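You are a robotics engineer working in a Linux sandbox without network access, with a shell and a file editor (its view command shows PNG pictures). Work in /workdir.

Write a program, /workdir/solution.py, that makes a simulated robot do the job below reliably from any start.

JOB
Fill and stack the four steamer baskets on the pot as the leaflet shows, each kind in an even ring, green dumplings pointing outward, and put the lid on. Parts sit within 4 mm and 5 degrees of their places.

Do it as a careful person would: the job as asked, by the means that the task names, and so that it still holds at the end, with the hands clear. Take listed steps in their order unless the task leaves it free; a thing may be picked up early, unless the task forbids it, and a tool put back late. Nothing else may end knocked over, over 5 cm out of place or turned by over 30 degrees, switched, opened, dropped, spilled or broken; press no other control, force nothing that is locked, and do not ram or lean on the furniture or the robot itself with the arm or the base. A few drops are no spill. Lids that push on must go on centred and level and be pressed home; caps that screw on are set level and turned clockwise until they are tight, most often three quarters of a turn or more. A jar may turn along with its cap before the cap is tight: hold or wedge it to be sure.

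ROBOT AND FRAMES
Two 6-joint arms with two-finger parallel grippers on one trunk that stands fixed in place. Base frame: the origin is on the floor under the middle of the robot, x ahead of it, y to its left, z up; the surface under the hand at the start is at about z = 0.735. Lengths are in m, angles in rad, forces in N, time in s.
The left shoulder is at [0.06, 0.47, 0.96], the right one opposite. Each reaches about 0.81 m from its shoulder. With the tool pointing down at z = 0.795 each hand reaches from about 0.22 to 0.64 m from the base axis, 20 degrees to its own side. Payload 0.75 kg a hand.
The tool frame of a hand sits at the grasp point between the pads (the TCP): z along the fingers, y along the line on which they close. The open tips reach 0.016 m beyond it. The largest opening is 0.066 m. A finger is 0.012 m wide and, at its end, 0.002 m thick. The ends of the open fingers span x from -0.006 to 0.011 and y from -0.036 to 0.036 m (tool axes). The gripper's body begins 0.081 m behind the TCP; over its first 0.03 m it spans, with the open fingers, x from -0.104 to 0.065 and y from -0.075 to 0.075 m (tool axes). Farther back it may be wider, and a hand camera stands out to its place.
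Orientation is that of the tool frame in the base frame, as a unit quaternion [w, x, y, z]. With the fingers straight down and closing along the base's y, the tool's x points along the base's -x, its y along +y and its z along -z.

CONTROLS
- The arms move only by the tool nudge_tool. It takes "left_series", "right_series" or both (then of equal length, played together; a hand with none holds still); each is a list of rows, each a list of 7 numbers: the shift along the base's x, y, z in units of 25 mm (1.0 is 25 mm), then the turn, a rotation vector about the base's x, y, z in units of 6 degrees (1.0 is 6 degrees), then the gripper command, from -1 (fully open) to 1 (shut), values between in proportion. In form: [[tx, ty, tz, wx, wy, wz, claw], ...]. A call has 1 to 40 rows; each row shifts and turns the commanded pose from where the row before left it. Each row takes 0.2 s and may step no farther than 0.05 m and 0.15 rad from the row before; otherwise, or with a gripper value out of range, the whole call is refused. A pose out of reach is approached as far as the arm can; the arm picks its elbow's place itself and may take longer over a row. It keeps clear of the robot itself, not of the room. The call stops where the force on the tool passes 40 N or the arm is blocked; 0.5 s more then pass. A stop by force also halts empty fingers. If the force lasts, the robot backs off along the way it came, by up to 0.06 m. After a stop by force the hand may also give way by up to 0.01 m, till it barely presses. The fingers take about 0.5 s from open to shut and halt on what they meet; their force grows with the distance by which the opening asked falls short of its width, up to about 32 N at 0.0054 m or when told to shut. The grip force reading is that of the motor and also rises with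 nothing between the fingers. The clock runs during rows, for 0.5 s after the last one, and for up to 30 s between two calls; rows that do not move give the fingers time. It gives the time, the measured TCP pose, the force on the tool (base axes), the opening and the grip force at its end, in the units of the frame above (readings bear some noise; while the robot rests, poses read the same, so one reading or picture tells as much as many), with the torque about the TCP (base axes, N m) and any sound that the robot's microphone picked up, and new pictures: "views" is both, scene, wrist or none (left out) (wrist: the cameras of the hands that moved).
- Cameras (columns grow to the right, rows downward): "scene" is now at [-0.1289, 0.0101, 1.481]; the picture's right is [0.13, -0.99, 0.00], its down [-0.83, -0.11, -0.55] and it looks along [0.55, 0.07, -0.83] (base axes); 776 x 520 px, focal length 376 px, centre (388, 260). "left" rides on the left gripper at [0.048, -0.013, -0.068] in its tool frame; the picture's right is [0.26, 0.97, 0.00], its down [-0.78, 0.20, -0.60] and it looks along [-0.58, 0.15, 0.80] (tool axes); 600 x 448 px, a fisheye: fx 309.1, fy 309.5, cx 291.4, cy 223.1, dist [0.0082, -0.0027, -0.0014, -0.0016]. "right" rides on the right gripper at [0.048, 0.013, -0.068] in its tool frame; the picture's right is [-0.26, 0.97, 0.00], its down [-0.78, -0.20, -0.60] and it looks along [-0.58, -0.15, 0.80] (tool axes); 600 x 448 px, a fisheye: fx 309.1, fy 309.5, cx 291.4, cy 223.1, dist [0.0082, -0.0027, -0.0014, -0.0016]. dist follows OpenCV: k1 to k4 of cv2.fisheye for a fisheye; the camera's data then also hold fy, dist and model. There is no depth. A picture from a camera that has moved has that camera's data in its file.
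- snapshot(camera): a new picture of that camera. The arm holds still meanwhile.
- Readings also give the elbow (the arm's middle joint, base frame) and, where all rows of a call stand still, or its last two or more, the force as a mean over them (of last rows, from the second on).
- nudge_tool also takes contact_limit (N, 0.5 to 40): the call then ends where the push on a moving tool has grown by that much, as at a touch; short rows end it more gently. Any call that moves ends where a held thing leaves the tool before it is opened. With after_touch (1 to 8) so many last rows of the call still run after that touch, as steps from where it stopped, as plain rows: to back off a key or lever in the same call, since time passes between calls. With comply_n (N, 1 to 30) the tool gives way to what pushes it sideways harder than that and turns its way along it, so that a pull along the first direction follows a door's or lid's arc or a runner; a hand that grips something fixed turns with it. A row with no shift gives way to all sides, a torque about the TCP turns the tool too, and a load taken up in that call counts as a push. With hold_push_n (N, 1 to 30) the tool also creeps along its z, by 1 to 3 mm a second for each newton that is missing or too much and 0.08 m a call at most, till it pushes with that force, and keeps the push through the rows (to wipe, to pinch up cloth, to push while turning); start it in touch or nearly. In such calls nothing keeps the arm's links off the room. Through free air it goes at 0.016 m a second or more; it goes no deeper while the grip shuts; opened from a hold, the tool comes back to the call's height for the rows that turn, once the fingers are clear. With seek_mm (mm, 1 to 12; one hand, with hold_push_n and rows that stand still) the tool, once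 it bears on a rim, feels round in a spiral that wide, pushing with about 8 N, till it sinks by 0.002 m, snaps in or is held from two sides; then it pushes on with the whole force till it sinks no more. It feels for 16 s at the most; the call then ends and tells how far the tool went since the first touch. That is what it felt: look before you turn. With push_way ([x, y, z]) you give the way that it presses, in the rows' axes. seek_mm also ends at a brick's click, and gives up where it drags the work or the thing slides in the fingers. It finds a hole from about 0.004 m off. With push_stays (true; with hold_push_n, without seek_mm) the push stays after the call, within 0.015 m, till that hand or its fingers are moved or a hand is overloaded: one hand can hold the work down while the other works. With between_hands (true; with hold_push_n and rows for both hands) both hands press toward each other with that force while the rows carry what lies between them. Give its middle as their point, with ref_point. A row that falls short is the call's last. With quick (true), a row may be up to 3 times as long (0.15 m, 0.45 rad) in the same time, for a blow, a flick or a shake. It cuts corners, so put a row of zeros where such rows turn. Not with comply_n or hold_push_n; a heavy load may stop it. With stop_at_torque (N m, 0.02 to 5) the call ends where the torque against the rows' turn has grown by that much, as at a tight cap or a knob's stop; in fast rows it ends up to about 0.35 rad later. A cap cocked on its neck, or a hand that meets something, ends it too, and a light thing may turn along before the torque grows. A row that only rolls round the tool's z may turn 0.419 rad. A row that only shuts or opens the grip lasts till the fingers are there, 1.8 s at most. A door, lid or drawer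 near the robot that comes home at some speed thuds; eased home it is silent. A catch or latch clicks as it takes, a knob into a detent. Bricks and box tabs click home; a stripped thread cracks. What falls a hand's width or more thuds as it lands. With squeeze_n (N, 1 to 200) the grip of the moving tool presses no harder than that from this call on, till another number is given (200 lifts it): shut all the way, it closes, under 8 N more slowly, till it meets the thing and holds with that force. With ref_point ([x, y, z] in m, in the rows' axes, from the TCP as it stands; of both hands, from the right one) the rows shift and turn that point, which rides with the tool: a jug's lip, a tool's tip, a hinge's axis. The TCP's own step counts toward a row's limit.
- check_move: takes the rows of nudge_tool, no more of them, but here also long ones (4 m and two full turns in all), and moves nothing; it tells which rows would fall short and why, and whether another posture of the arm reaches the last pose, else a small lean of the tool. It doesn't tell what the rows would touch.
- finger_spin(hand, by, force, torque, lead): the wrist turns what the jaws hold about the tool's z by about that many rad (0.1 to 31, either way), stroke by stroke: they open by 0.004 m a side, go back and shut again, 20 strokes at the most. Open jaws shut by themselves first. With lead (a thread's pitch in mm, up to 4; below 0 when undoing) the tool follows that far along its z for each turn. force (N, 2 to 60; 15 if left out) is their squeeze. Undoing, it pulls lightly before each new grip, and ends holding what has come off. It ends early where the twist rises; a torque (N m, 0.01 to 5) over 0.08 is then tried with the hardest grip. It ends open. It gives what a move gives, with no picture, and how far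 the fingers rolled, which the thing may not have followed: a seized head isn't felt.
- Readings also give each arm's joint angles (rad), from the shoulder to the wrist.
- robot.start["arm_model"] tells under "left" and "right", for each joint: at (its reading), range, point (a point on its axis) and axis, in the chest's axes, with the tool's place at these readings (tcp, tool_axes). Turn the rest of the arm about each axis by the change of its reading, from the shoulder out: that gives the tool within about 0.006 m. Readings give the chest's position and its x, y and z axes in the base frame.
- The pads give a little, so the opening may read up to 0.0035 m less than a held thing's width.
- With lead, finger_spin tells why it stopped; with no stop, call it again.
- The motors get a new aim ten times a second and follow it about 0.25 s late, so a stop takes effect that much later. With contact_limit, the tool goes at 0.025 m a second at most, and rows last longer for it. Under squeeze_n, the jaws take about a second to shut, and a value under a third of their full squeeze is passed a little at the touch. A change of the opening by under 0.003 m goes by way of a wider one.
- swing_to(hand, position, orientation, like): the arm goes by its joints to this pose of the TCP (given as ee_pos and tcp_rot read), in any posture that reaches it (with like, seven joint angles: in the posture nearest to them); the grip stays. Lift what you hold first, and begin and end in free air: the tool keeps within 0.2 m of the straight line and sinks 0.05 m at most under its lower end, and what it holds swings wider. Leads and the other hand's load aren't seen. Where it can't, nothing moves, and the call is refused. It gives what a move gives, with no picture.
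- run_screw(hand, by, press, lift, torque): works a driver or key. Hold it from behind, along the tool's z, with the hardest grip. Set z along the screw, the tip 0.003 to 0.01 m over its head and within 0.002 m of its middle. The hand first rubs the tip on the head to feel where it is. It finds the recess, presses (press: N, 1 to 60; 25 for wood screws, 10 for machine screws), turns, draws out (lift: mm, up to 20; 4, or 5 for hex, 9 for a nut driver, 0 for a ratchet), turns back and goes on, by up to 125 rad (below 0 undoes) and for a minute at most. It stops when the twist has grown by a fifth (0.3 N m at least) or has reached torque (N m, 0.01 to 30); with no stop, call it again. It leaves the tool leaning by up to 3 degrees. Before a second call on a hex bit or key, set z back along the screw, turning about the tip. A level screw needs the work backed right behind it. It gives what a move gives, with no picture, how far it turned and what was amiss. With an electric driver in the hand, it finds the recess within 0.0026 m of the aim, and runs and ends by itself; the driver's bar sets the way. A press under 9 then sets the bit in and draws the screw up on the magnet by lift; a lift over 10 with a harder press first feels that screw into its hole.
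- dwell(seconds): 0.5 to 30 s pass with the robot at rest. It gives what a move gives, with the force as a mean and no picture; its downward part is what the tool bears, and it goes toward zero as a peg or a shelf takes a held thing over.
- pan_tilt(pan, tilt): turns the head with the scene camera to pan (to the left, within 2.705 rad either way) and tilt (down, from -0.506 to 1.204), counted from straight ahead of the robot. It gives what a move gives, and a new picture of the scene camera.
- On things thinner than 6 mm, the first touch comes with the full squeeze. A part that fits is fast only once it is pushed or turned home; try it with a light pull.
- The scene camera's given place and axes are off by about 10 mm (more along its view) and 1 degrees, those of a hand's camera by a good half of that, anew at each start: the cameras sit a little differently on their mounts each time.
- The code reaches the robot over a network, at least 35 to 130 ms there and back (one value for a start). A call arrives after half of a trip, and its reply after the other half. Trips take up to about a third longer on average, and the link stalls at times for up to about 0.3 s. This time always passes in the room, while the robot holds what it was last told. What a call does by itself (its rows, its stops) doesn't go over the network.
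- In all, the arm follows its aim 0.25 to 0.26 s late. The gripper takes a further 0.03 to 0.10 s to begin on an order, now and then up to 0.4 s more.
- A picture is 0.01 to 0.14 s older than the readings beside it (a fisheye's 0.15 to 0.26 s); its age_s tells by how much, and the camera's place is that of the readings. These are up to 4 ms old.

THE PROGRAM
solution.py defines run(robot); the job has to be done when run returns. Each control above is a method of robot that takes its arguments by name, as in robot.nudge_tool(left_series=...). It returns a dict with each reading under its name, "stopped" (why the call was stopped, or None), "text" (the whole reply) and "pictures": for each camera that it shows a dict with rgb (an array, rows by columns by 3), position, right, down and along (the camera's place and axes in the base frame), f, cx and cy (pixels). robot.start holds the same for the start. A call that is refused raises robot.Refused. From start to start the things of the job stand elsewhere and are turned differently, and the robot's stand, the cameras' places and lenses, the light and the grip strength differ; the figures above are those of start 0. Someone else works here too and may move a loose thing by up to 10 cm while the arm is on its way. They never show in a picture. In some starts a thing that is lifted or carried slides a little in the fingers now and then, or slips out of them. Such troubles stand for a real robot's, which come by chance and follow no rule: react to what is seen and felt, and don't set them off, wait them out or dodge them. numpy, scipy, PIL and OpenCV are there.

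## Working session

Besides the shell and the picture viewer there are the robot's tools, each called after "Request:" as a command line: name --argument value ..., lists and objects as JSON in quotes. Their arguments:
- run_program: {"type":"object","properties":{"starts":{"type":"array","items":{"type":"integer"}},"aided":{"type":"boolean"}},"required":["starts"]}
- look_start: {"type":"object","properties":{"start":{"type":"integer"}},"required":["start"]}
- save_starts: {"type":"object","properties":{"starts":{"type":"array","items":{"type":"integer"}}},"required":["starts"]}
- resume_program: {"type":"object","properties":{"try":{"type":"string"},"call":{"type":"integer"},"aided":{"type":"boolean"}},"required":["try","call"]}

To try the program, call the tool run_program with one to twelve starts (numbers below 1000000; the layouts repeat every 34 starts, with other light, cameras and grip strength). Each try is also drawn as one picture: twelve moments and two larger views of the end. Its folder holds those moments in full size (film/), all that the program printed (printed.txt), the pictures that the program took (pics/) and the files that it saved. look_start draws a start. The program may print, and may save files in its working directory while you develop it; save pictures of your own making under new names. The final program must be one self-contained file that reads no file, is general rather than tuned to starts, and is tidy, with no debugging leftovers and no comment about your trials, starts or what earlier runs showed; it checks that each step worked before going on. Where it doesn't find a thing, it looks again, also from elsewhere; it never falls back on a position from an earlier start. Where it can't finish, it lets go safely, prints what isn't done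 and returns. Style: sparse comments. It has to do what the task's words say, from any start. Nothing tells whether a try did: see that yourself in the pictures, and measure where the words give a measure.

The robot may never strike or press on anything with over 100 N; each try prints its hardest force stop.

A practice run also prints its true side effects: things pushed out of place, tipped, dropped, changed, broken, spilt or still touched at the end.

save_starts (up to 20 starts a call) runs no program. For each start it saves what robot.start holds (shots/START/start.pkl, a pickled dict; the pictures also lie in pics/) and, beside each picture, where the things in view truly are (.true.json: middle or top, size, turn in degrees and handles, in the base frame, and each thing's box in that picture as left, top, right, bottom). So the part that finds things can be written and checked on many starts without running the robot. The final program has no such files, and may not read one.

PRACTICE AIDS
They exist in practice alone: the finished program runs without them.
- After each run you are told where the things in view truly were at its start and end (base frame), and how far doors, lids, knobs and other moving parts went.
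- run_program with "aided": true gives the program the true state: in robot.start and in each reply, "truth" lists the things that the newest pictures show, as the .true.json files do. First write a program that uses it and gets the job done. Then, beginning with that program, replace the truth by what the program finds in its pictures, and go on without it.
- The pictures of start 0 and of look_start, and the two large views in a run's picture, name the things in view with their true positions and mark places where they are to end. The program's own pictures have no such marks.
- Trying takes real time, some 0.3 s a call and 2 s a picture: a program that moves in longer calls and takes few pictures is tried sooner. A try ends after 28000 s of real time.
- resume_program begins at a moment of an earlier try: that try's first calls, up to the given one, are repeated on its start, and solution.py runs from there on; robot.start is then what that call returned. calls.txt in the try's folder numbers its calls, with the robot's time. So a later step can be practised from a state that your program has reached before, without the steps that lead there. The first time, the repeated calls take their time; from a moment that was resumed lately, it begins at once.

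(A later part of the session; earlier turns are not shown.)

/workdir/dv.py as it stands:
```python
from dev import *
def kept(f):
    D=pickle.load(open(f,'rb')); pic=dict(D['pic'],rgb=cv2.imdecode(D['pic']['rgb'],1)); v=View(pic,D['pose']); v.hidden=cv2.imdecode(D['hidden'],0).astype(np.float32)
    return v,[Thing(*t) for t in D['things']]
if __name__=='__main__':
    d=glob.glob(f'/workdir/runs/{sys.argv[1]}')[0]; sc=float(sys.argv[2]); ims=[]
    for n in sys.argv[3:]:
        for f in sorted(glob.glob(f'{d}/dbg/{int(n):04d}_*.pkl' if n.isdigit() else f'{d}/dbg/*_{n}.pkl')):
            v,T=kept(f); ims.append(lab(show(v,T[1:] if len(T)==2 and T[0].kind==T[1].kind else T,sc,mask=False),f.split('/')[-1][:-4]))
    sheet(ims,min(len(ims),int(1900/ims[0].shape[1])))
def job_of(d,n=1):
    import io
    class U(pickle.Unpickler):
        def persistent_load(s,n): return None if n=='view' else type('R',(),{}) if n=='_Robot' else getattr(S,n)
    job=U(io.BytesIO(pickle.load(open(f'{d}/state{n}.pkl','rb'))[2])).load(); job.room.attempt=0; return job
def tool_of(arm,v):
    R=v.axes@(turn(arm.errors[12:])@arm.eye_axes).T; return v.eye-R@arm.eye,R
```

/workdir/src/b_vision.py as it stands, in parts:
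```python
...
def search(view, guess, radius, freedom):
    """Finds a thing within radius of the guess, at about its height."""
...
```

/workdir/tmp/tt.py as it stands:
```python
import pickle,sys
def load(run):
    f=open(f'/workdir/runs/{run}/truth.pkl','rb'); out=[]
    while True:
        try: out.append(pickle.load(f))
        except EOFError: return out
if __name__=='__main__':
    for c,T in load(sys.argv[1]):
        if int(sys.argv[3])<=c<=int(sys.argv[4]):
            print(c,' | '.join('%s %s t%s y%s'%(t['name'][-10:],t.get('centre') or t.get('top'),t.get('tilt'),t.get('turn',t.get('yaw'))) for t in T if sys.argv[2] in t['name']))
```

Request:
run_program --starts '[0,4,7,14,18,24]' --aided true

```text
start 0: the program ran to its end; ended at 327 s after 135 calls; force stops 0; side effects: none; picture: runs/044_start0/film.png
truly, at the start (base frame, m): steamer pot middle [0.542, 0.025, 0.784], turned -90.0 degrees; bamboo steamer basket middle [0.378, 0.387, 0.774], turned -90.0 degrees; frozen white bun middle [0.31, -0.122, 0.763], turned -3.0 degrees; frozen white bun middle [0.34, -0.215, 0.763], turned -9.0 degrees; frozen white bun middle [0.318, -0.324, 0.763], turned -83.0 degrees; bamboo steamer basket middle [0.378, 0.207, 0.774], turned -53.0 degrees; frozen yellow corn cone middle [0.395, -0.153, 0.764], turned -81.0 degrees; frozen yellow corn cone middle [0.42, -0.215, 0.764], turned -2.0 degrees; frozen yellow corn cone middle [0.42, -0.295, 0.764], turned -9.0 degrees; frozen yellow corn cone middle [0.42, -0.375, 0.764], turned -3.0 degrees; bamboo steamer basket middle [0.604, 0.42, 0.774], turned -166.0 degrees; frozen green dumpling middle [0.5, -0.135, 0.761], turned 8.0 degrees; frozen green dumpling middle [0.489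, -0.206, 0.761], turned -126.0 degrees; frozen green dumpling middle [0.309, -0.383, 0.761], turned -13.0 degrees; frozen green dumpling middle [0.488, -0.368, 0.761], turned 101.0 degrees; bamboo steamer basket middle [0.556, 0.207, 0.774], turned 21.0 degrees
truly, at the end (base frame, m): steamer pot middle [0.542, 0.025, 0.784], turned -90.0 degrees; bamboo steamer basket middle [0.378, 0.387, 0.774], turned -90.0 degrees; frozen white bun middle [0.305, -0.135, 0.763], turned -90.0 degrees; frozen white bun middle [0.34, -0.215, 0.763], turned -9.0 degrees; frozen white bun middle [0.318, -0.324, 0.763], turned -83.0 degrees; bamboo steamer basket middle [0.378, 0.207, 0.774], turned -53.0 degrees; frozen yellow corn cone middle [0.395, -0.152, 0.764], turned -81.0 degrees; frozen yellow corn cone middle [0.42, -0.215, 0.764], turned -2.0 degrees; frozen yellow corn cone middle [0.42, -0.295, 0.764], turned -9.0 degrees; frozen yellow corn cone middle [0.42, -0.375, 0.764], turned -3.0 degrees; bamboo steamer basket middle [0.604, 0.42, 0.774], turned -166.0 degrees; frozen green dumpling middle [0.5, -0.135, 0.761], turned 8.0 degrees; frozen green dumpling middle [0.489, -0.206, 0.761], turned -126.0 degrees; frozen green dumpling middle [0.497, -0.284, 0.761], turned -116.0 degrees; frozen green dumpling middle [0.488, -0.368, 0.761], turned 101.0 degrees; bamboo steamer basket middle [0.556, 0.207, 0.774], turned 21.0 degrees
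bun [None, True] 184
dumpling [None, None] 327

start 4: the program ran to its end; ended at 291 s after 120 calls; force stops 0; side effects: none; picture: runs/044_start4/film.png
truly, at the start (base frame, m): steamer pot middle [0.594, 0.078, 0.784], turned -90.0 degrees; bamboo steamer basket middle [0.428, 0.439, 0.774], turned -90.0 degrees; frozen white bun middle [0.393, -0.083, 0.763], turned 0.0 degrees; frozen white bun middle [0.409, -0.331, 0.763], turned 79.0 degrees; frozen white bun middle [0.393, -0.243, 0.763], turned -5.0 degrees; bamboo steamer basket middle [0.429, 0.259, 0.774], turned -53.0 degrees; frozen yellow corn cone middle [0.363, -0.152, 0.764], turned -41.0 degrees; frozen yellow corn cone middle [0.473, -0.163, 0.764], turned -2.0 degrees; frozen yellow corn cone middle [0.473, -0.243, 0.764], turned -9.0 degrees; frozen yellow corn cone middle [0.474, -0.323, 0.764], turned -2.0 degrees; bamboo steamer basket middle [0.606, 0.44, 0.774], turned -16.0 degrees; frozen green dumpling middle [0.583, -0.072, 0.761], turned 97.0 degrees; frozen green dumpling middle [0.547, -0.14, 0.761], turned -29.0 degrees; frozen green dumpling middle [0.559, -0.221, 0.761], turned 145.0 degrees; frozen green dumpling middle [0.554, -0.322, 0.761], turned -8.0 degrees; bamboo steamer basket middle [0.607, 0.26, 0.774], turned 21.0 degrees
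truly, at the end (base frame, m): steamer pot middle [0.594, 0.078, 0.784], turned -90.0 degrees; bamboo steamer basket middle [0.428, 0.439, 0.774], turned -90.0 degrees; frozen white bun middle [0.392, -0.083, 0.763], turned 0.0 degrees; frozen white bun middle [0.501, -0.085, 0.763], turned -143.0 degrees; frozen white bun middle [0.393, -0.243, 0.763], turned -5.0 degrees; bamboo steamer basket middle [0.429, 0.259, 0.774], turned -53.0 degrees; frozen yellow corn cone middle [0.363, -0.152, 0.764], turned -41.0 degrees; frozen yellow corn cone middle [0.473, -0.163, 0.764], turned -2.0 degrees; frozen yellow corn cone middle [0.473, -0.243, 0.764], turned -9.0 degrees; frozen yellow corn cone middle [0.474, -0.323, 0.764], turned -2.0 degrees; bamboo steamer basket middle [0.606, 0.44, 0.774], turned -16.0 degrees; frozen green dumpling middle [0.409, -0.15, 0.761], turned 110.0 degrees; frozen green dumpling middle [0.547, -0.14, 0.761], turned -29.0 degrees; frozen green dumpling middle [0.559, -0.221, 0.761], turned 145.0 degrees; frozen green dumpling middle [0.554, -0.322, 0.761], turned -8.0 degrees; bamboo steamer basket middle [0.607, 0.26, 0.774], turned 21.0 degrees
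bun [None, True] 180
dumpling [None, True] 291

start 7: the program ran to its end; ended at 408 s after 243 calls; force stops 0; side effects: none; picture: runs/044_start7/film.png
truly, at the start (base frame, m): steamer pot middle [0.542, 0.125, 0.784], turned -90.0 degrees; bamboo steamer basket middle [0.378, 0.487, 0.774], turned -90.0 degrees; frozen white bun middle [0.293, -0.021, 0.763], turned -52.0 degrees; frozen white bun middle [0.309, -0.26, 0.763], turned -172.0 degrees; frozen white bun middle [0.35, -0.147, 0.763], turned -51.0 degrees; bamboo steamer basket middle [0.378, 0.307, 0.774], turned -53.0 degrees; frozen yellow corn cone middle [0.42, -0.115, 0.764], turned -3.0 degrees; frozen yellow corn cone middle [0.42, -0.195, 0.764], turned -9.0 degrees; frozen yellow corn cone middle [0.42, -0.275, 0.764], turned -3.0 degrees; bamboo steamer basket middle [0.556, 0.487, 0.774], turned -16.0 degrees; frozen green dumpling middle [0.576, -0.098, 0.761], turned -125.0 degrees; frozen green dumpling middle [0.505, -0.093, 0.761], turned -67.0 degrees; frozen green dumpling middle [0.5, -0.195, 0.761], turned -5.0 degrees; frozen green dumpling middle [0.5, -0.275, 0.761], turned -9.0 degrees; bamboo steamer basket middle [0.556, 0.307, 0.774], turned 21.0 degrees; frozen pink rice purse middle [0.566, -0.019, 0.762], turned 34.0 degrees
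truly, at the end (base frame, m): steamer pot middle [0.542, 0.125, 0.784], turned -90.0 degrees; bamboo steamer basket middle [0.378, 0.487, 0.774], turned -90.0 degrees; frozen white bun middle [0.272, -0.014, 0.758], turned -49.0 degrees; frozen white bun middle [0.309, -0.26, 0.763], turned -172.0 degrees; frozen white bun middle [0.347, -0.211, 0.763], turned -54.0 degrees; bamboo steamer basket middle [0.378, 0.307, 0.774], turned -53.0 degrees; frozen yellow corn cone middle [0.675, 0.147, 0.764], turned -83.0 degrees; frozen yellow corn cone middle [0.42, -0.115, 0.764], turned -3.0 degrees; frozen yellow corn cone middle [0.42, -0.195, 0.764], turned -9.0 degrees; frozen yellow corn cone middle [0.312, -0.029, 0.761], turned -91.0 degrees; bamboo steamer basket middle [0.556, 0.487, 0.774], turned -16.0 degrees; frozen green dumpling middle [0.576, -0.098, 0.761], turned -125.0 degrees; frozen green dumpling middle [0.505, -0.093, 0.761], turned -67.0 degrees; frozen green dumpling middle [0.5, -0.195, 0.761], turned -5.0 degrees; frozen green dumpling middle [0.5, -0.275, 0.761], turned -9.0 degrees; bamboo steamer basket middle [0.556, 0.307, 0.774], turned 21.0 degrees
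fix: the cone isn't where it was
cone [True, True] 408

start 14: the program ran to its end; ended at 494 s after 247 calls; force stops 0; side effects: none; picture: runs/044_start14/film.png
truly, at the start (base frame, m): steamer pot middle [0.542, 0.125, 0.784], turned -90.0 degrees; bamboo steamer basket middle [0.378, 0.487, 0.774], turned -90.0 degrees; frozen white bun middle [0.307, -0.046, 0.763], turned -8.0 degrees; frozen white bun middle [0.345, -0.297, 0.763], turned -179.0 degrees; frozen white bun middle [0.34, -0.195, 0.763], turned -5.0 degrees; bamboo steamer basket middle [0.378, 0.307, 0.774], turned -53.0 degrees; frozen yellow corn cone middle [0.42, -0.035, 0.764], turned 8.0 degrees; frozen yellow corn cone middle [0.42, -0.115, 0.764], turned -3.0 degrees; frozen yellow corn cone middle [0.42, -0.195, 0.764], turned -9.0 degrees; frozen yellow corn cone middle [0.42, -0.275, 0.764], turned -3.0 degrees; bamboo steamer basket middle [0.592, 0.536, 0.774], turned -73.0 degrees; frozen green dumpling middle [0.483, -0.024, 0.761], turned -24.0 degrees; frozen green dumpling middle [0.537, -0.145, 0.761], turned -31.0 degrees; frozen green dumpling middle [0.521, -0.216, 0.761], turned 158.0 degrees; frozen green dumpling middle [0.5, -0.275, 0.761], turned -9.0 degrees; bamboo steamer basket middle [0.556, 0.307, 0.774], turned 21.0 degrees
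truly, at the end (base frame, m): steamer pot middle [0.542, 0.125, 0.784], turned -90.0 degrees; bamboo steamer basket middle [0.378, 0.487, 0.774], turned -90.0 degrees; frozen white bun middle [0.307, -0.046, 0.763], turned -8.0 degrees; frozen white bun middle [0.318, -0.142, 0.764], turned 168.0 degrees; frozen white bun middle [0.34, -0.195, 0.763], turned -5.0 degrees; bamboo steamer basket middle [0.378, 0.307, 0.774], turned -53.0 degrees; frozen yellow corn cone middle [0.42, -0.035, 0.764], turned 8.0 degrees; frozen yellow corn cone middle [0.42, -0.115, 0.764], turned -3.0 degrees; frozen yellow corn cone middle [0.42, -0.195, 0.764], turned -9.0 degrees; frozen yellow corn cone middle [0.397, -0.26, 0.764], turned -92.0 degrees; bamboo steamer basket middle [0.592, 0.536, 0.774], turned -73.0 degrees; frozen green dumpling middle [0.483, -0.024, 0.761], turned -24.0 degrees; frozen green dumpling middle [0.356, -0.102, 0.761], turned 163.0 degrees; frozen green dumpling middle [0.521, -0.216, 0.761], turned 158.0 degrees; frozen green dumpling middle [0.5, -0.275, 0.761], turned -9.0 degrees; bamboo steamer basket middle [0.556, 0.307, 0.774], turned 21.0 degrees
bun [True, True] 120
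dumpling [True, True] 182
fix: the cone isn't where it was
fix: the cone isn't where it was
FAILED cone GiveUp("the cone isn't where it was")

start 18: the program ran to its end; ended at 345 s after 200 calls; force stops 0; side effects: none; picture: runs/044_start18/film.png
truly, at the start (base frame, m): steamer pot middle [0.542, 0.125, 0.784], turned -90.0 degrees; bamboo steamer basket middle [0.378, 0.487, 0.774], turned -90.0 degrees; frozen white bun middle [0.34, -0.035, 0.763], turned 0.0 degrees; frozen white bun middle [0.298, -0.279, 0.763], turned -22.0 degrees; frozen white bun middle [0.349, -0.108, 0.763], turned -137.0 degrees; bamboo steamer basket middle [0.378, 0.307, 0.774], turned -53.0 degrees; frozen yellow corn cone middle [0.42, -0.035, 0.764], turned 8.0 degrees; frozen yellow corn cone middle [0.42, -0.115, 0.764], turned -3.0 degrees; frozen yellow corn cone middle [0.42, -0.195, 0.764], turned -9.0 degrees; frozen yellow corn cone middle [0.42, -0.275, 0.764], turned -3.0 degrees; bamboo steamer basket middle [0.556, 0.487, 0.774], turned -16.0 degrees; frozen green dumpling middle [0.5, -0.035, 0.761], turned 8.0 degrees; frozen green dumpling middle [0.5, -0.115, 0.761], turned 6.0 degrees; frozen green dumpling middle [0.5, -0.195, 0.761], turned -5.0 degrees; frozen green dumpling middle [0.517, -0.301, 0.761], turned 59.0 degrees; bamboo steamer basket middle [0.556, 0.307, 0.774], turned 21.0 degrees
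truly, at the end (base frame, m): steamer pot middle [0.542, 0.125, 0.784], turned -90.0 degrees; bamboo steamer basket middle [0.378, 0.487, 0.774], turned -90.0 degrees; frozen white bun middle [0.34, -0.035, 0.763], turned 0.0 degrees; frozen white bun middle [0.298, -0.279, 0.763], turned -22.0 degrees; frozen white bun middle [0.349, -0.108, 0.763], turned -137.0 degrees; bamboo steamer basket middle [0.378, 0.307, 0.774], turned -53.0 degrees; frozen yellow corn cone middle [0.42, -0.035, 0.764], turned 8.0 degrees; frozen yellow corn cone middle [0.42, -0.115, 0.764], turned -3.0 degrees; frozen yellow corn cone middle [0.42, -0.195, 0.764], turned -9.0 degrees; frozen yellow corn cone middle [0.329, -0.193, 0.764], turned -30.0 degrees; bamboo steamer basket middle [0.556, 0.487, 0.774], turned -16.0 degrees; frozen green dumpling middle [0.5, -0.035, 0.761], turned 8.0 degrees; frozen green dumpling middle [0.5, -0.115, 0.761], turned 6.0 degrees; frozen green dumpling middle [0.5, -0.195, 0.761], turned -5.0 degrees; frozen green dumpling middle [0.517, -0.301, 0.761], turned 59.0 degrees; bamboo steamer basket middle [0.556, 0.307, 0.774], turned 21.0 degrees
cone [None, True] 345

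start 24: the program ran to its end; ended at 436 s after 225 calls; force stops 0; side effects: none; picture: runs/044_start24/film.png
truly, at the start (base frame, m): steamer pot middle [0.541, 0.033, 0.784], turned -90.0 degrees; bamboo steamer basket middle [0.375, 0.394, 0.774], turned -90.0 degrees; frozen white bun middle [0.514, -0.387, 0.763], turned 145.0 degrees; frozen white bun middle [0.34, -0.208, 0.763], turned -8.0 degrees; frozen white bun middle [0.341, -0.288, 0.763], turned -5.0 degrees; bamboo steamer basket middle [0.376, 0.214, 0.774], turned -53.0 degrees; frozen yellow corn cone middle [0.42, -0.127, 0.764], turned 8.0 degrees; frozen yellow corn cone middle [0.42, -0.207, 0.764], turned -2.0 degrees; frozen yellow corn cone middle [0.421, -0.287, 0.764], turned -9.0 degrees; frozen yellow corn cone middle [0.421, -0.367, 0.764], turned -2.0 degrees; bamboo steamer basket middle [0.587, 0.464, 0.774], turned 55.0 degrees; frozen green dumpling middle [0.492, -0.117, 0.761], turned 32.0 degrees; frozen green dumpling middle [0.5, -0.207, 0.761], turned 6.0 degrees; frozen green dumpling middle [0.514, -0.305, 0.761], turned 103.0 degrees; frozen green dumpling middle [0.29, -0.35, 0.761], turned 149.0 degrees; bamboo steamer basket middle [0.658, 0.237, 0.774], turned 94.0 degrees
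truly, at the end (base frame, m): steamer pot middle [0.541, 0.033, 0.784], turned -90.0 degrees; bamboo steamer basket middle [0.375, 0.394, 0.774], turned -90.0 degrees; frozen white bun middle [0.322, -0.13, 0.763], turned -1.0 degrees; frozen white bun middle [0.34, -0.208, 0.763], turned -8.0 degrees; frozen white bun middle [0.341, -0.288, 0.763], turned -5.0 degrees; bamboo steamer basket middle [0.376, 0.214, 0.774], turned -53.0 degrees; frozen yellow corn cone middle [0.42, -0.127, 0.764], turned 8.0 degrees; frozen yellow corn cone middle [0.42, -0.207, 0.764], turned -2.0 degrees; frozen yellow corn cone middle [0.421, -0.287, 0.764], turned -9.0 degrees; frozen yellow corn cone middle [0.36, -0.148, 0.764], turned 118.0 degrees; bamboo steamer basket middle [0.587, 0.464, 0.774], turned 55.0 degrees; frozen green dumpling middle [0.492, -0.117, 0.761], turned 32.0 degrees; frozen green dumpling middle [0.5, -0.207, 0.761], turned 6.0 degrees; frozen green dumpling middle [0.514, -0.305, 0.761], turned 103.0 degrees; frozen green dumpling middle [0.336, -0.373, 0.761], turned 148.0 degrees; bamboo steamer basket middle [0.658, 0.237, 0.774], turned 94.0 degrees
bun [None, None] 212
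cone [None, True] 436
```

```bash
cd /workdir; cat > tmp/ex.py <<'E'
import sys,re,glob; sys.path.insert(0,'tmp')
from tt import load
for d in sorted(glob.glob(f'runs/{sys.argv[1]}_start*')):
    print('==',d); L=dict(load(d[5:]))
    def tr(c,kind):
        ks=[k for k in L if k<=c]; T=L[max(ks)] if ks else []
        return ' ; '.join('%s t%s y%s'%(t['centre'],t.get('tilt'),t.get('yaw')) for t in T if kind in t['name'] and (t.get('tilt') or 0)>4)
    kind=''
    for l in open(d+'/trace.txt'):
        m=re.match(r' *(\d+) c(\d+) +(.*)',l)
        if not m: continue
        s=m[3]
        k=re.search('(bun|cone|dumpling|purse)',s)
        if re.match('TOPPLED|posture|stand_up|take|-> width|let_go|EXC|!!|put_down|no topple|fit .*(bun|cone|dumpling|purse)',s):
            if k: kind=k[1]
            print(m[1],'c'+m[2],s[:110],'|| '+tr(int(m[2]),kind) if re.match('TOPP|posture|let_go|-> w',s) else '')
E
python3 tmp/ex.py 044
```

```text
== runs/044_start0
91 c35 fit v35 bun q0.93 s0.88 d[-2.6 -1.4 0.1] t0.0 
94 c37 take r bun(302.4 -121.8 747.1 y0.0 t0.0) 
96 c38 -> width 44.7 force 8.6 || 
104 c41 let_go r 0.061 || [0.318, -0.146, 0.818] t86 y53.0
107 c43 TOPPLED bun || [0.312, -0.085, 0.763] t143 y-158.0
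134 c52 posture bun(303.6 -81.7 747.1 y-41.3 t0.0 FALLEN143) q0.96 0.4s || [0.312, -0.085, 0.763] t143 y-158.0
134 c52 stand_up bun(303.6 -81.7 747.1 y-41.3 t0.0 FALLEN143) 
137 c54 fit v54 bun q1.00 s1.00 d[-0.8 -0.7 -0.1] t0.0 
143 c58 take r bun(302.8 -82.5 747.1 y-41.3 t0.0 FALLEN143) 
145 c59 -> width 44.9 force 8.8 || [0.311, -0.086, 0.763] t144 y-158.0
156 c64 let_go r 0.061 || [0.326, -0.15, 0.773] t49 y-99.0
184 c75 posture bun(299.8 -135.3 747.2 y0.0 t0.0) q0.95 0.4s || 
195 c79 fit v79 dumpling q0.84 s1.00 d[0.8 -1.1 0.6] t0.0 
200 c82 take r dumpling(304.3 -382.6 747.6 y166.8 t0.0) 
202 c83 -> width 48.8 force 7.9 || 
218 c87 let_go r 0.065 || [0.517, -0.281, 0.777] t96 y-91.0
220 c89 TOPPLED dumpling || [0.51, -0.279, 0.756] t118 y-92.0
248 c98 posture dumpling(509.7 -276.6 746.8 y173.8 t0.0 FALLEN118) q0.80 0.5s || [0.51, -0.279, 0.756] t118 y-92.0
248 c98 stand_up dumpling(509.7 -276.6 746.8 y173.8 t0.0 FALLEN118) 
253 c100 fit v100 dumpling q0.88 s1.00 d[-0.9 -0.4 0.1] t0.0 
257 c103 take r dumpling(508.8 -276.9 746.9 y173.8 t0.0 FALLEN118) 
259 c104 -> width 49.0 force 8.7 || [0.51, -0.279, 0.756] t117 y-92.0
263 c107 put_down r False 
268 c109 let_go r 0.065 || [0.443, -0.133, 0.757] t117 y-86.0
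296 c120 posture dumpling(442.9 -130.2 746.4 y-178.7 t0.0 FALLEN118) q0.80 0.5s || [0.443, -0.133, 0.756] t118 y-86.0
296 c120 stand_up dumpling(442.9 -130.2 746.4 y-178.7 t0.0 FALLEN118) 
300 c122 fit v122 dumpling q0.70 s1.00 d[-4.6 0.4 0.1] t0.0 
306 c126 take r dumpling(438.3 -129.9 746.5 y-178.7 t0.0 FALLEN118) 
308 c127 -> width 49.0 force 8.6 || [0.443, -0.133, 0.756] t118 y-85.0
320 c132 let_go r 0.065 || [0.49, -0.282, 0.764] t30 y-115.0
== runs/044_start14
93 c35 fit v35 bun q1.00 s0.56 d[1.2 -0.0 0.3] t0.0 
97 c38 take r bun(345.5 -296.8 747.2 y0.0 t0.0) 
100 c39 -> width 43.2 force 8.7 || 
110 c42 let_go r 0.059 || [0.336, -0.123, 0.839] t95 y109.0
112 c44 TOPPLED bun || [0.318, -0.142, 0.764] t132 y169.0
127 c50 fit v50 dumpling q0.82 s0.61 d[3.2 1.2 0.0] t0.0 
130 c52 take r dumpling(537.2 -141.9 747.0 y145.0 t0.0) 
133 c53 -> width 49.0 force 8.7 || 
142 c56 let_go r 0.065 || [0.325, -0.116, 0.843] t94 y104.0
144 c58 TOPPLED dumpling || 
173 c67 posture dumpling(354.3 -101.7 747.6 y163.7 t0.0) q0.92 0.5s || 
190 c72 fit v72 cone q1.00 s0.66 d[0.1 -0.7 0.2] t0.0 
194 c74 take r cone(418.5 -275.1 747.2 y0.0 t0.0) 
400 c213 -> width 37.2 force 0.7 || 
412 c216 let_go r 0.053 || [0.38, -0.258, 0.773] t103 y-147.0
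415 c218 TOPPLED cone || [0.379, -0.259, 0.762] t105 y-147.0
444 c227 posture cone(384.4 -265.0 747.6 y134.0 t0.0 FALLEN112) q0.69 0.4s || [0.366, -0.23, 0.761] t120 y-158.0
444 c227 stand_up cone(384.4 -265.0 747.6 y134.0 t0.0 FALLEN112) 
451 c229 fit v229 cone q0.05 s1.00 d[-2.4 3.0 0.0] t0.0 
451 c229 EXC Mishap("the cone isn't where it was") 
451 c229 EXC Mishap("the cone isn't where it was") 
480 c241 posture cone(373.3 -232.5 747.8 y157.3 t0.0 FALLEN112) q0.64 0.4s || 
480 c241 stand_up cone(373.3 -232.5 747.8 y157.3 t0.0 FALLEN112) 
484 c243 fit v243 cone q0.02 s1.00 d[5.5 -1.0 0.0] t0.0 
484 c243 EXC Mishap("the cone isn't where it was") 
484 c243 EXC Mishap("the cone isn't where it was") 
== runs/044_start18
90 c35 fit v35 cone q1.00 s0.75 d[-0.5 -0.9 0.5] t0.0 
95 c39 take r cone(416.9 -277.7 747.4 y0.0 t0.0) 
244 c155 -> width 37.8 force 1.9 || 
254 c158 let_go r 0.054 || [0.332, -0.192, 0.776] t96 y-138.0
257 c160 TOPPLED cone || [0.323, -0.188, 0.761] t119 y-75.0
282 c169 posture cone(323.2 -199.1 747.4 y108.9 t0.0 FALLEN112) q0.94 0.3s || [0.323, -0.188, 0.761] t119 y-75.0
282 c169 stand_up cone(323.2 -199.1 747.4 y108.9 t0.0 FALLEN112) 
288 c171 fit v171 cone q0.95 s1.00 d[0.1 -0.8 0.1] t0.0 
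292 c174 take r cone(323.3 -199.9 747.5 y108.9 t0.0 FALLEN112) 
303 c184 -> width 38.7 force 0.8 || [0.324, -0.187, 0.761] t119 y-70.0
316 c189 let_go r 0.055 || [0.335, -0.196, 0.77] t25 y-30.0
345 c200 posture cone(326.6 -195.4 748.5 y0.0 t0.0) q0.96 0.3s || 
== runs/044_start24
91 c35 fit v35 bun q0.93 s0.73 d[3.2 0.6 0.8] t0.0 
95 c38 take r bun(528.6 -383.6 747.7 y0.0 t0.0) 
97 c39 -> width 44.2 force 8.6 || 
108 c42 let_go r 0.060 || [0.364, -0.131, 0.776] t95 y82.0
111 c44 TOPPLED bun || [0.331, -0.113, 0.763] t143 y127.0
138 c53 posture bun(337.2 -109.7 747.1 y-17.5 t0.0 FALLEN143) q0.99 0.4s || [0.331, -0.113, 0.763] t143 y127.0
138 c53 stand_up bun(337.2 -109.7 747.1 y-17.5 t0.0 FALLEN143) 
140 c55 fit v55 bun q0.97 s1.00 d[-0.2 -0.4 0.0] t0.0 
150 c61 take r bun(337.0 -110.0 747.1 y-17.5 t0.0 FALLEN143) 
152 c62 -> width 44.9 force 8.1 || [0.33, -0.114, 0.763] t143 y127.0
156 c65 put_down r False 
160 c67 let_go r 0.061 || [0.342, -0.142, 0.766] t143 y129.0
183 c77 posture bun(348.7 -138.2 747.1 y-14.3 t0.0 FALLEN143) q0.96 0.4s || [0.342, -0.142, 0.763] t143 y130.0
183 c77 stand_up bun(348.7 -138.2 747.1 y-14.3 t0.0 FALLEN143) 
186 c79 fit v79 bun q1.00 s1.00 d[-1.4 0.6 0.2] t0.0 
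192 c83 take r bun(347.3 -137.6 747.3 y-14.3 t0.0 FALLEN143) 
194 c84 -> width 44.9 force 9.7 || [0.342, -0.141, 0.764] t143 y130.0
204 c89 let_go r 0.061 || [0.339, -0.141, 0.774] t49 y11.0
212 c93 no topple plan dumpling 
219 c96 fit v96 cone q0.94 s1.00 d[1.2 -2.4 0.9] t0.0 
223 c98 take r cone(431.4 -365.9 747.8 y0.0 t0.0) 
328 c180 -> width 38.3 force 0.9 || 
343 c184 let_go r 0.054 || [0.378, -0.359, 0.771] t123 y-161.0
346 c186 TOPPLED cone || [0.38, -0.358, 0.761] t120 y-161.0
372 c195 posture cone(397.8 -359.6 747.5 y151.0 t0.0 FALLEN112) q0.82 0.4s || [0.38, -0.358, 0.761] t120 y-161.0
372 c195 stand_up cone(397.8 -359.6 747.5 y151.0 t0.0 FALLEN112) 
384 c198 fit v198 cone q0.78 s1.00 d[2.3 -1.0 0.3] t0.0 
387 c200 take r cone(400.1 -360.6 747.8 y151.0 t0.0 FALLEN112) 
398 c210 -> width 38.6 force 1.2 || [0.378, -0.359, 0.761] t120 y-162.0
413 c215 let_go r 0.055 || [0.369, -0.154, 0.77] t28 y117.0
436 c225 posture cone(370.6 -145.2 747.2 y0.0 t0.0) q0.87 0.4s || 
== runs/044_start4
92 c35 fit v35 bun q1.00 s0.64 d[1.2 1.3 0.6] t0.0 
96 c38 take r bun(408.9 -330.5 747.6 y0.0 t0.0) 
99 c39 -> width 44.1 force 8.5 || 
110 c42 let_go r 0.060 || [0.461, -0.097, 0.778] t96 y-123.0
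112 c44 TOPPLED bun || [0.437, -0.084, 0.763] t180 y-134.0
139 c53 posture bun(434.8 -83.7 748.8 y145.0 t0.0 FALLEN143) q0.70 0.4s || [0.437, -0.084, 0.763] t180 y-134.0
139 c53 stand_up bun(434.8 -83.7 748.8 y145.0 t0.0 FALLEN143) 
142 c55 fit v55 bun q0.94 s1.00 d[-1.0 -0.3 0.7] t0.0 
148 c58 take r bun(433.8 -84.0 749.4 y145.0 t0.0 FALLEN143) 
150 c59 -> width 44.2 force 9.9 || [0.437, -0.084, 0.763] t180 y-134.0
154 c62 put_down r False 
158 c64 let_go r 0.060 || [0.502, -0.087, 0.764] t179 y-144.0
180 c74 posture bun(502.2 -84.4 755.4 y0.0 t0.0) q0.71 0.4s || [0.503, -0.086, 0.763] t180 y-144.0
191 c78 fit v78 dumpling q0.84 s0.84 d[0.2 1.6 0.6] t0.0 
196 c82 take r dumpling(580.5 -69.2 747.5 y94.5 t0.0) 
198 c83 -> width 48.9 force 7.7 || 
207 c86 let_go r 0.065 || [0.391, -0.19, 0.777] t96 y-1.0
210 c88 TOPPLED dumpling || [0.389, -0.198, 0.756] t118 y1.0
230 c96 posture dumpling(386.2 -192.4 747.5 y-91.0 t0.0 FALLEN118) q0.83 0.5s || [0.389, -0.198, 0.756] t118 y1.0
230 c96 stand_up dumpling(386.2 -192.4 747.5 y-91.0 t0.0 FALLEN118) 
241 c99 fit v99 dumpling q0.84 s1.00 d[0.6 -0.8 0.1] t0.0 
246 c103 take r dumpling(386.8 -193.2 747.6 y-91.0 t0.0 FALLEN118) 
248 c104 -> width 49.0 force 9.1 || [0.389, -0.198, 0.756] t118 y1.0
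262 c109 let_go r 0.065 || [0.415, -0.147, 0.763] t26 y109.0
291 c120 posture dumpling(406.9 -149.2 747.9 y-70.5 t0.0) q0.94 0.4s || 
== runs/044_start7
90 c35 fit v35 cone q1.00 s1.00 d[3.6 -1.4 0.4] t0.0 
94 c37 take r cone(418.1 -276.7 747.4 y0.0 t0.0) 
327 c213 -> width 37.4 force 0.8 || 
338 c216 let_go r 0.053 || [0.33, -0.049, 0.766] t139 y-96.0
341 c218 TOPPLED cone || [0.337, -0.048, 0.761] t118 y-110.0
366 c227 posture cone(344.3 -53.5 747.8 y155.1 t0.0 FALLEN112) q0.64 0.4s || [0.312, -0.029, 0.761] t118 y-91.0
366 c227 stand_up cone(344.3 -53.5 747.8 y155.1 t0.0 FALLEN112) 
374 c229 fit v229 cone q0.03 s1.00 d[-4.7 8.5 -0.0] t0.0 
374 c229 EXC Mishap("the cone isn't where it was") 
374 c229 EXC Mishap("the cone isn't where it was") 
403 c241 posture cone(418.8 -116.3 748.0 y0.0 t0.0) q0.97 0.4s || [0.312, -0.029, 0.761] t118 y-91.0
```

```bash
cd /workdir; for s in 14 7; do python3 tmp/tt.py 044_start$s cone 216 250 | grep -oE '^[0-9]+|\[[^]]*\] t[1-9][0-9]+ y[-0-9.]+' | tr '\n' ' '; echo; done; python3 tmp/tt.py 044_start7 bun 200 250 | cut -c1-60 | uniq -f1;  python3 dv.py 044_start7 0.75 posture; sed -n '/TOPPLED cone/,$p' runs/044_start14/trace.txt | cut -c1-130 | tail -22
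```

```text
216 [0.38, -0.258, 0.773] t103 y-147.0 217 [0.379, -0.259, 0.762] t105 y-147.0 218 [0.379, -0.259, 0.762] t105 y-147.0 219 [0.379, -0.259, 0.762] t105 y-147.0 220 [0.379, -0.259, 0.762] t105 y-147.0 221 [0.379, -0.259, 0.762] t105 y-147.0 222 [0.379, -0.259, 0.762] t105 y-147.0 223 [0.379, -0.259, 0.762] t105 y-147.0 224 [0.379, -0.259, 0.762] t105 y-147.0 225 [0.366, -0.23, 0.761] t120 y-158.0 226 [0.366, -0.23, 0.761] t120 y-158.0 227 [0.366, -0.23, 0.761] t120 y-158.0 228 [0.366, -0.23, 0.761] t120 y-158.0 229 [0.366, -0.23, 0.761] t120 y-158.0 230 [0.366, -0.23, 0.761] t120 y-158.0 231 [0.366, -0.23, 0.761] t120 y-158.0 232 [0.366, -0.23, 0.761] t120 y-158.0 233 [0.366, -0.23, 0.761] t120 y-158.0 234 [0.366, -0.23, 0.761] t120 y-158.0 235 [0.366, -0.23, 0.761] t120 y-158.0 236 [0.366, -0.23, 0.761] t120 y-158.0 237 [0.366, -0.23, 0.761] t120 y-158.0 238 [0.366, -0.23, 0.761] t120 y-158.0 239 240 241 242 243 244 245 246 247 
216 [0.33, -0.049, 0.766] t139 y-96.0 217 [0.337, -0.048, 0.761] t118 y-110.0 218 [0.337, -0.048, 0.761] t118 y-110.0 219 [0.337, -0.048, 0.761] t118 y-110.0 220 [0.337, -0.048, 0.761] t118 y-110.0 221 [0.337, -0.048, 0.761] t118 y-110.0 222 [0.337, -0.048, 0.761] t118 y-110.0 223 [0.337, -0.048, 0.761] t118 y-110.0 224 [0.337, -0.048, 0.761] t118 y-110.0 225 [0.312, -0.029, 0.761] t118 y-91.0 226 [0.312, -0.029, 0.761] t118 y-91.0 227 [0.312, -0.029, 0.761] t118 y-91.0 228 [0.312, -0.029, 0.761] t118 y-91.0 229 [0.312, -0.029, 0.761] t118 y-91.0 230 [0.312, -0.029, 0.761] t118 y-91.0 231 [0.312, -0.029, 0.761] t118 y-91.0 232 [0.312, -0.029, 0.761] t118 y-91.0 233 [0.312, -0.029, 0.761] t118 y-91.0 234 [0.312, -0.029, 0.761] t118 y-91.0 235 [0.312, -0.029, 0.761] t118 y-91.0 236 [0.312, -0.029, 0.761] t118 y-91.0 237 [0.312, -0.029,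 0.761] t118 y-91.0 238 [0.312, -0.029, 0.761] t118 y-91.0 239 [0.312, -0.029, 0.761] t118 y-91.0 240 [0.312, -0.029, 0.761] t118 y-91.0 241 [0.312, -0.029, 0.761] t118 y-91.0 242 [0.312, -0.029, 0.761] t118 y-91.0 243 [0.312, -0.029, 0.761] t118 y-91.0 
200  white bun [0.293, -0.021, 0.763] t0 y-52.0 |  white bun
225  white bun [0.272, -0.014, 0.758] t34 y-49.0 |  white bu
   464 c235   mv r n1 to 342.6 -265.8 807.0 err[2.6 1.3 -3.1] rot0.6 F[-4 -3 3] w66.0 q4,5,6[-0.0 0.7 -0.2] calls1 
   471 c237   mv r n1 to 397.0 -195.0 807.0 err[1.3 -1.8 -0.9] rot0.1 F[-4 -4 1] w66.0 q4,5,6[-0.0 0.9 2.8] calls1 
   480 c240   mv r n1 to 406.3 -265.8 807.0 err[-1.9 0.6 -0.2] rot0.3 F[5 4 -3] w66.0 q4,5,6[-0.0 0.8 -1.8] calls2 
   480 c241   posture cone(373.3 -232.5 747.8 y157.3 t0.0 FALLEN112) q0.64 0.4s
   480 c241   -> cone(373.3 -232.5 747.8 y157.3 t0.0 FALLEN112)
   480 c241 stand_up cone(373.3 -232.5 747.8 y157.3 t0.0 FALLEN112)
   480 c241   pick r cone(373.3 -232.5 747.8 y157.3 t0.0 FALLEN112)
   484 c242     mv r n1 to 354.6 -224.7 829.7 err[-1.4 1.1 1.2] rot0.2 F[2 5 -2] w54.0 q4,5,6[-1.0 0.8 -1.0] calls1 
   484 c243     fit v243 cone q0.02 s1.00 d[5.5 -1.0 0.0] t0.0
   484 c243     EXC Mishap("the cone isn't where it was")
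   484 c243   EXC Mishap("the cone isn't where it was")
   484 c243 Traceback (most recent call last):
  File "solution.py", line 2068, in experiment
    print(kind, [job.persist(fix, tries=2) for _ in range(2)], round(_T['t']))
                 ~~~~~~~~~~~^^^^^^^^^^^^^^
  File "solution.py", line 1222, in persist
    raise GiveUp(str(last))
<run_path>.GiveUp: the cone isn't where it was

   484 c243 recover 
   488 c246   mv r n1 to 353.0 -223.7 881.0 err[1.2 -0.4 0.6] rot0.5 F[-0 0 -5] w54.0 q4,5,6[-0.9 0.9 -1.1] calls1 
   494 c247   mv r n1 to 330.0 -480.0 1100.0 err[-0.6 -1.7 4.3] rot0.9 F[-0 1 -3] w54.0 q4,5,6[-0.0 1.7 -0.1] calls1 
```

View /workdir/tmp/a.png

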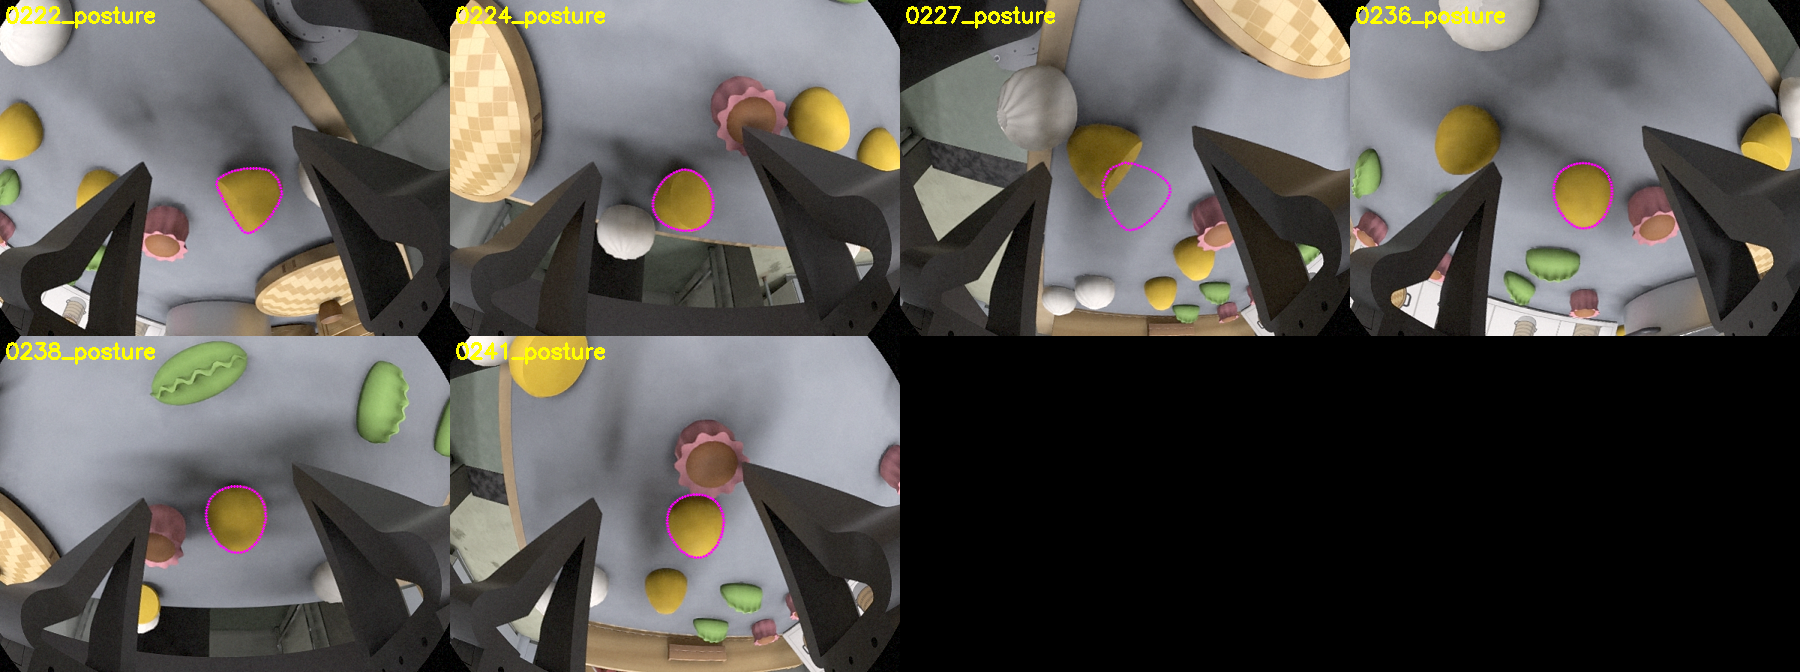

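```bash
cd /workdir; sed -n '/TOPPLED cone/,$p' runs/044_start7/trace.txt | cut -c1-140 | head -14; sed -n '/TOPPLED cone/,$p' runs/044_start14/trace.txt | cut -c1-140 | head -14; grep -h -A4 "examine" runs/044_start{0,4,18,24}/trace.txt | grep " mv " | cut -c1-130 | head -24
```

```text
   341 c218 TOPPLED cone
   346 c219 mv r n1 to 330.0 -480.0 1100.0 err[1.0 1.1 11.5] rot1.2 F[1 -0 -2] w53.2 q4,5,6[-0.0 1.7 0.1] calls1 
   346 c220 note_food [v220]
   346 c220   -> bun3 cone3 dumpling4 purse4
   346 c220 examine cone(346.2 -52.7 747.0 y0.0 t0.0)
   351 c221   mv r n1 to 323.7 -91.7 807.0 err[0.3 -1.3 -5.7] rot1.0 F[-3 -4 2] w66.0 q4,5,6[-0.0 1.0 -0.0] calls1 
   356 c223   mv r n1 to 385.2 -30.2 807.0 err[2.0 -0.2 -1.3] rot0.5 F[-6 -8 2] w66.0 q4,5,6[-0.0 1.2 -2.7] calls1 
   366 c226   mv r n1 to 323.7 -13.8 807.0 err[-2.9 -1.4 -5.6] rot0.8 F[5 9 -4] w66.0 q4,5,6[-0.0 1.1 2.2] calls2 
   366 c227   posture cone(344.3 -53.5 747.8 y155.1 t0.0 FALLEN112) q0.64 0.4s
   366 c227   -> cone(344.3 -53.5 747.8 y155.1 t0.0 FALLEN112)
   366 c227 stand_up cone(344.3 -53.5 747.8 y155.1 t0.0 FALLEN112)
   366 c227   pick r cone(344.3 -53.5 747.8 y155.1 t0.0 FALLEN112)
   374 c228     mv r n1 to 323.7 -44.0 828.7 err[4.5 1.0 5.1] rot1.7 F[3 7 -2] w53.9 q4,5,6[-0.8 1.3 -1.0] calls1 
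   374 c229     fit v229 cone q0.03 s1.00 d[-4.7 8.5 -0.0] t0.0
   415 c218 TOPPLED cone
   421 c219 mv r n1 to 330.0 -480.0 1100.0 err[-1.2 1.8 3.7] rot0.4 F[0 0 -3] w53.2 q4,5,6[-0.0 1.7 -0.1] calls1 
   421 c220 note_food [v220]
   421 c220   -> bun3 cone4 dumpling4 purse4
   421 c220 examine cone(385.5 -266.2 747.0 y0.0 t0.0)
   426 c221   mv r n3 to 342.0 -277.8 807.0 err[2.0 1.6 -4.1] rot0.6 F[1 0 3] w66.0 q4,5,6[-0.0 0.7 0.3] calls1 
   433 c223   mv r n3 to 430.5 -266.2 807.0 err[0.6 -0.8 0.3] rot0.2 F[1 1 3] w66.0 q4,5,6[-0.0 0.9 -2.7] calls1 
   444 c226   mv r n1 to 385.5 -221.2 807.0 err[-2.4 -0.7 -2.7] rot0.4 F[4 4 -2] w66.0 q4,5,6[-0.0 0.8 2.2] calls2 
   444 c227   posture cone(384.4 -265.0 747.6 y134.0 t0.0 FALLEN112) q0.69 0.4s
   444 c227   -> cone(384.4 -265.0 747.6 y134.0 t0.0 FALLEN112)
   444 c227 stand_up cone(384.4 -265.0 747.6 y134.0 t0.0 FALLEN112)
   444 c227   pick r cone(384.4 -265.0 747.6 y134.0 t0.0 FALLEN112)
   451 c228     mv r n1 to 370.3 -250.4 829.5 err[0.4 0.5 0.7] rot0.5 F[4 4 -3] w54.0 q4,5,6[-0.8 1.1 -0.9] calls1 
   451 c229     fit v229 cone q0.05 s1.00 d[-2.4 3.0 0.0] t0.0
   118 c46   mv r n1 to 289.0 -120.4 807.0 err[-0.7 0.6 -3.5] rot0.6 F[-2 -4 2] w65.7 q4,5,6[-0.0 0.9 -0.0] calls1 
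   123 c48   mv r n1 to 350.4 -58.9 807.0 err[2.3 -1.5 -0.5] rot0.3 F[-4 -6 1] w65.7 q4,5,6[-0.0 1.1 -2.7] calls1 
   134 c51   mv r n3 to 289.0 -42.5 807.0 err[-0.1 -2.0 -0.5] rot0.7 F[1 0 3] w65.7 q4,5,6[-0.0 1.0 2.2] calls2 
   168 c69   mv r n1 to 277.9 -173.2 807.0 err[0.8 0.2 -2.7] rot0.5 F[-2 -4 2] w65.8 q4,5,6[-0.0 0.8 -0.1] calls1 
   173 c71   mv r n1 to 339.3 -111.7 807.0 err[1.9 1.0 0.0] rot0.6 F[-5 -5 1] w65.8 q4,5,6[-0.0 0.9 -2.7] calls1 
   184 c74   mv r n3 to 277.9 -95.2 807.0 err[0.8 0.1 0.7] rot0.3 F[1 1 2] w65.8 q4,5,6[-0.0 0.9 2.1] calls2 
   232 c92   mv r n1 to 469.9 -300.2 807.0 err[1.3 -0.9 -4.7] rot0.9 F[-5 -2 1] w64.8 q4,5,6[-0.0 0.9 -0.1] calls1 
   238 c94   mv r n1 to 553.9 -277.7 807.0 err[-0.5 0.8 -0.3] rot0.4 F[-8 -3 1] w64.8 q4,5,6[-0.0 1.2 -2.7] calls1 
   248 c97   mv r n3 to 508.9 -232.7 807.0 err[-2.9 2.1 -0.4] rot0.2 F[0 -0 2] w64.8 q4,5,6[-0.0 1.1 2.1] calls2 
   279 c114   mv r n1 to 402.0 -152.7 807.0 err[1.0 0.0 -6.2] rot0.8 F[-4 -4 1] w65.0 q4,5,6[-0.0 1.0 0.2] calls1 
   286 c116   mv r n3 to 484.5 -118.5 807.0 err[1.1 0.1 0.5] rot0.6 F[-8 -7 2] w65.0 q4,5,6[-0.0 1.2 -2.7] calls1 
   296 c119   mv r n1 to 429.3 -86.7 807.0 err[-2.5 -1.0 -3.7] rot1.0 F[2 1 -2] w65.0 q4,5,6[-0.0 1.2 2.1] calls2 
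   122 c47   mv r n1 to 454.0 -132.1 807.0 err[2.7 -0.7 -7.1] rot0.7 F[-7 -5 1] w66.0 q4,5,6[0.0 1.2 -0.8] calls1 
   129 c49   mv r n3 to 442.3 -43.6 807.0 err[-2.7 0.3 -3.7] rot0.6 F[0 -1 1] w66.0 q4,5,6[0.1 1.4 2.2] calls1 
   139 c52   mv r n3 to 496.4 -89.4 807.0 err[0.8 2.6 2.4] rot0.3 F[-6 -5 1] w66.0 q4,5,6[0.0 1.4 -2.3] calls2 
   171 c69   mv r n1 to 489.7 -120.6 807.0 err[1.1 -0.7 -6.9] rot0.8 F[-7 -5 1] w66.0 q4,5,6[0.1 1.3 -0.0] calls1 
   174 c71   mv r n1 to 478.7 -70.0 807.0 err[0.3 -0.5 1.3] rot0.2 F[-7 -8 0] w66.0 q4,5,6[0.1 1.4 1.4] calls1 
   180 c73   mv r n1 to 532.9 -135.7 807.0 err[0.8 -0.6 -1.2] rot0.3 F[-0 1 2] w66.0 q4,5,6[0.1 1.4 -1.4] calls1 
   219 c91   mv r n1 to 350.4 -216.9 807.0 err[-0.7 3.9 -3.4] rot0.5 F[-4 -3 2] w65.0 q4,5,6[0.1 0.8 0.3] calls1 
   226 c93   mv r n3 to 432.8 -182.8 807.0 err[3.1 -1.4 0.3] rot0.4 F[-4 -3 1] w65.0 q4,5,6[0.1 1.0 -2.7] calls1 
   230 c95   mv r n3 to 401.0 -237.9 807.0 err[-0.7 -0.5 -1.9] rot0.3 F[6 3 -3] w65.0 q4,5,6[0.1 0.9 -1.2] calls1 
   274 c114   mv r n1 to 362.9 -161.1 807.0 err[1.6 -0.8 -4.1] rot0.8 F[-4 -4 2] w65.0 q4,5,6[0.1 0.9 0.6] calls1 
   281 c116   mv r n3 to 451.4 -149.5 807.0 err[1.8 -1.9 0.0] rot0.2 F[-6 -4 0] w65.0 q4,5,6[0.1 1.1 -2.4] calls1 
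   291 c119   mv r n3 to 406.4 -104.5 807.0 err[-5.7 -0.2 -1.1] rot0.1 F[0 0 2] w65.0 q4,5,6[0.1 1.1 2.5] calls2 
```

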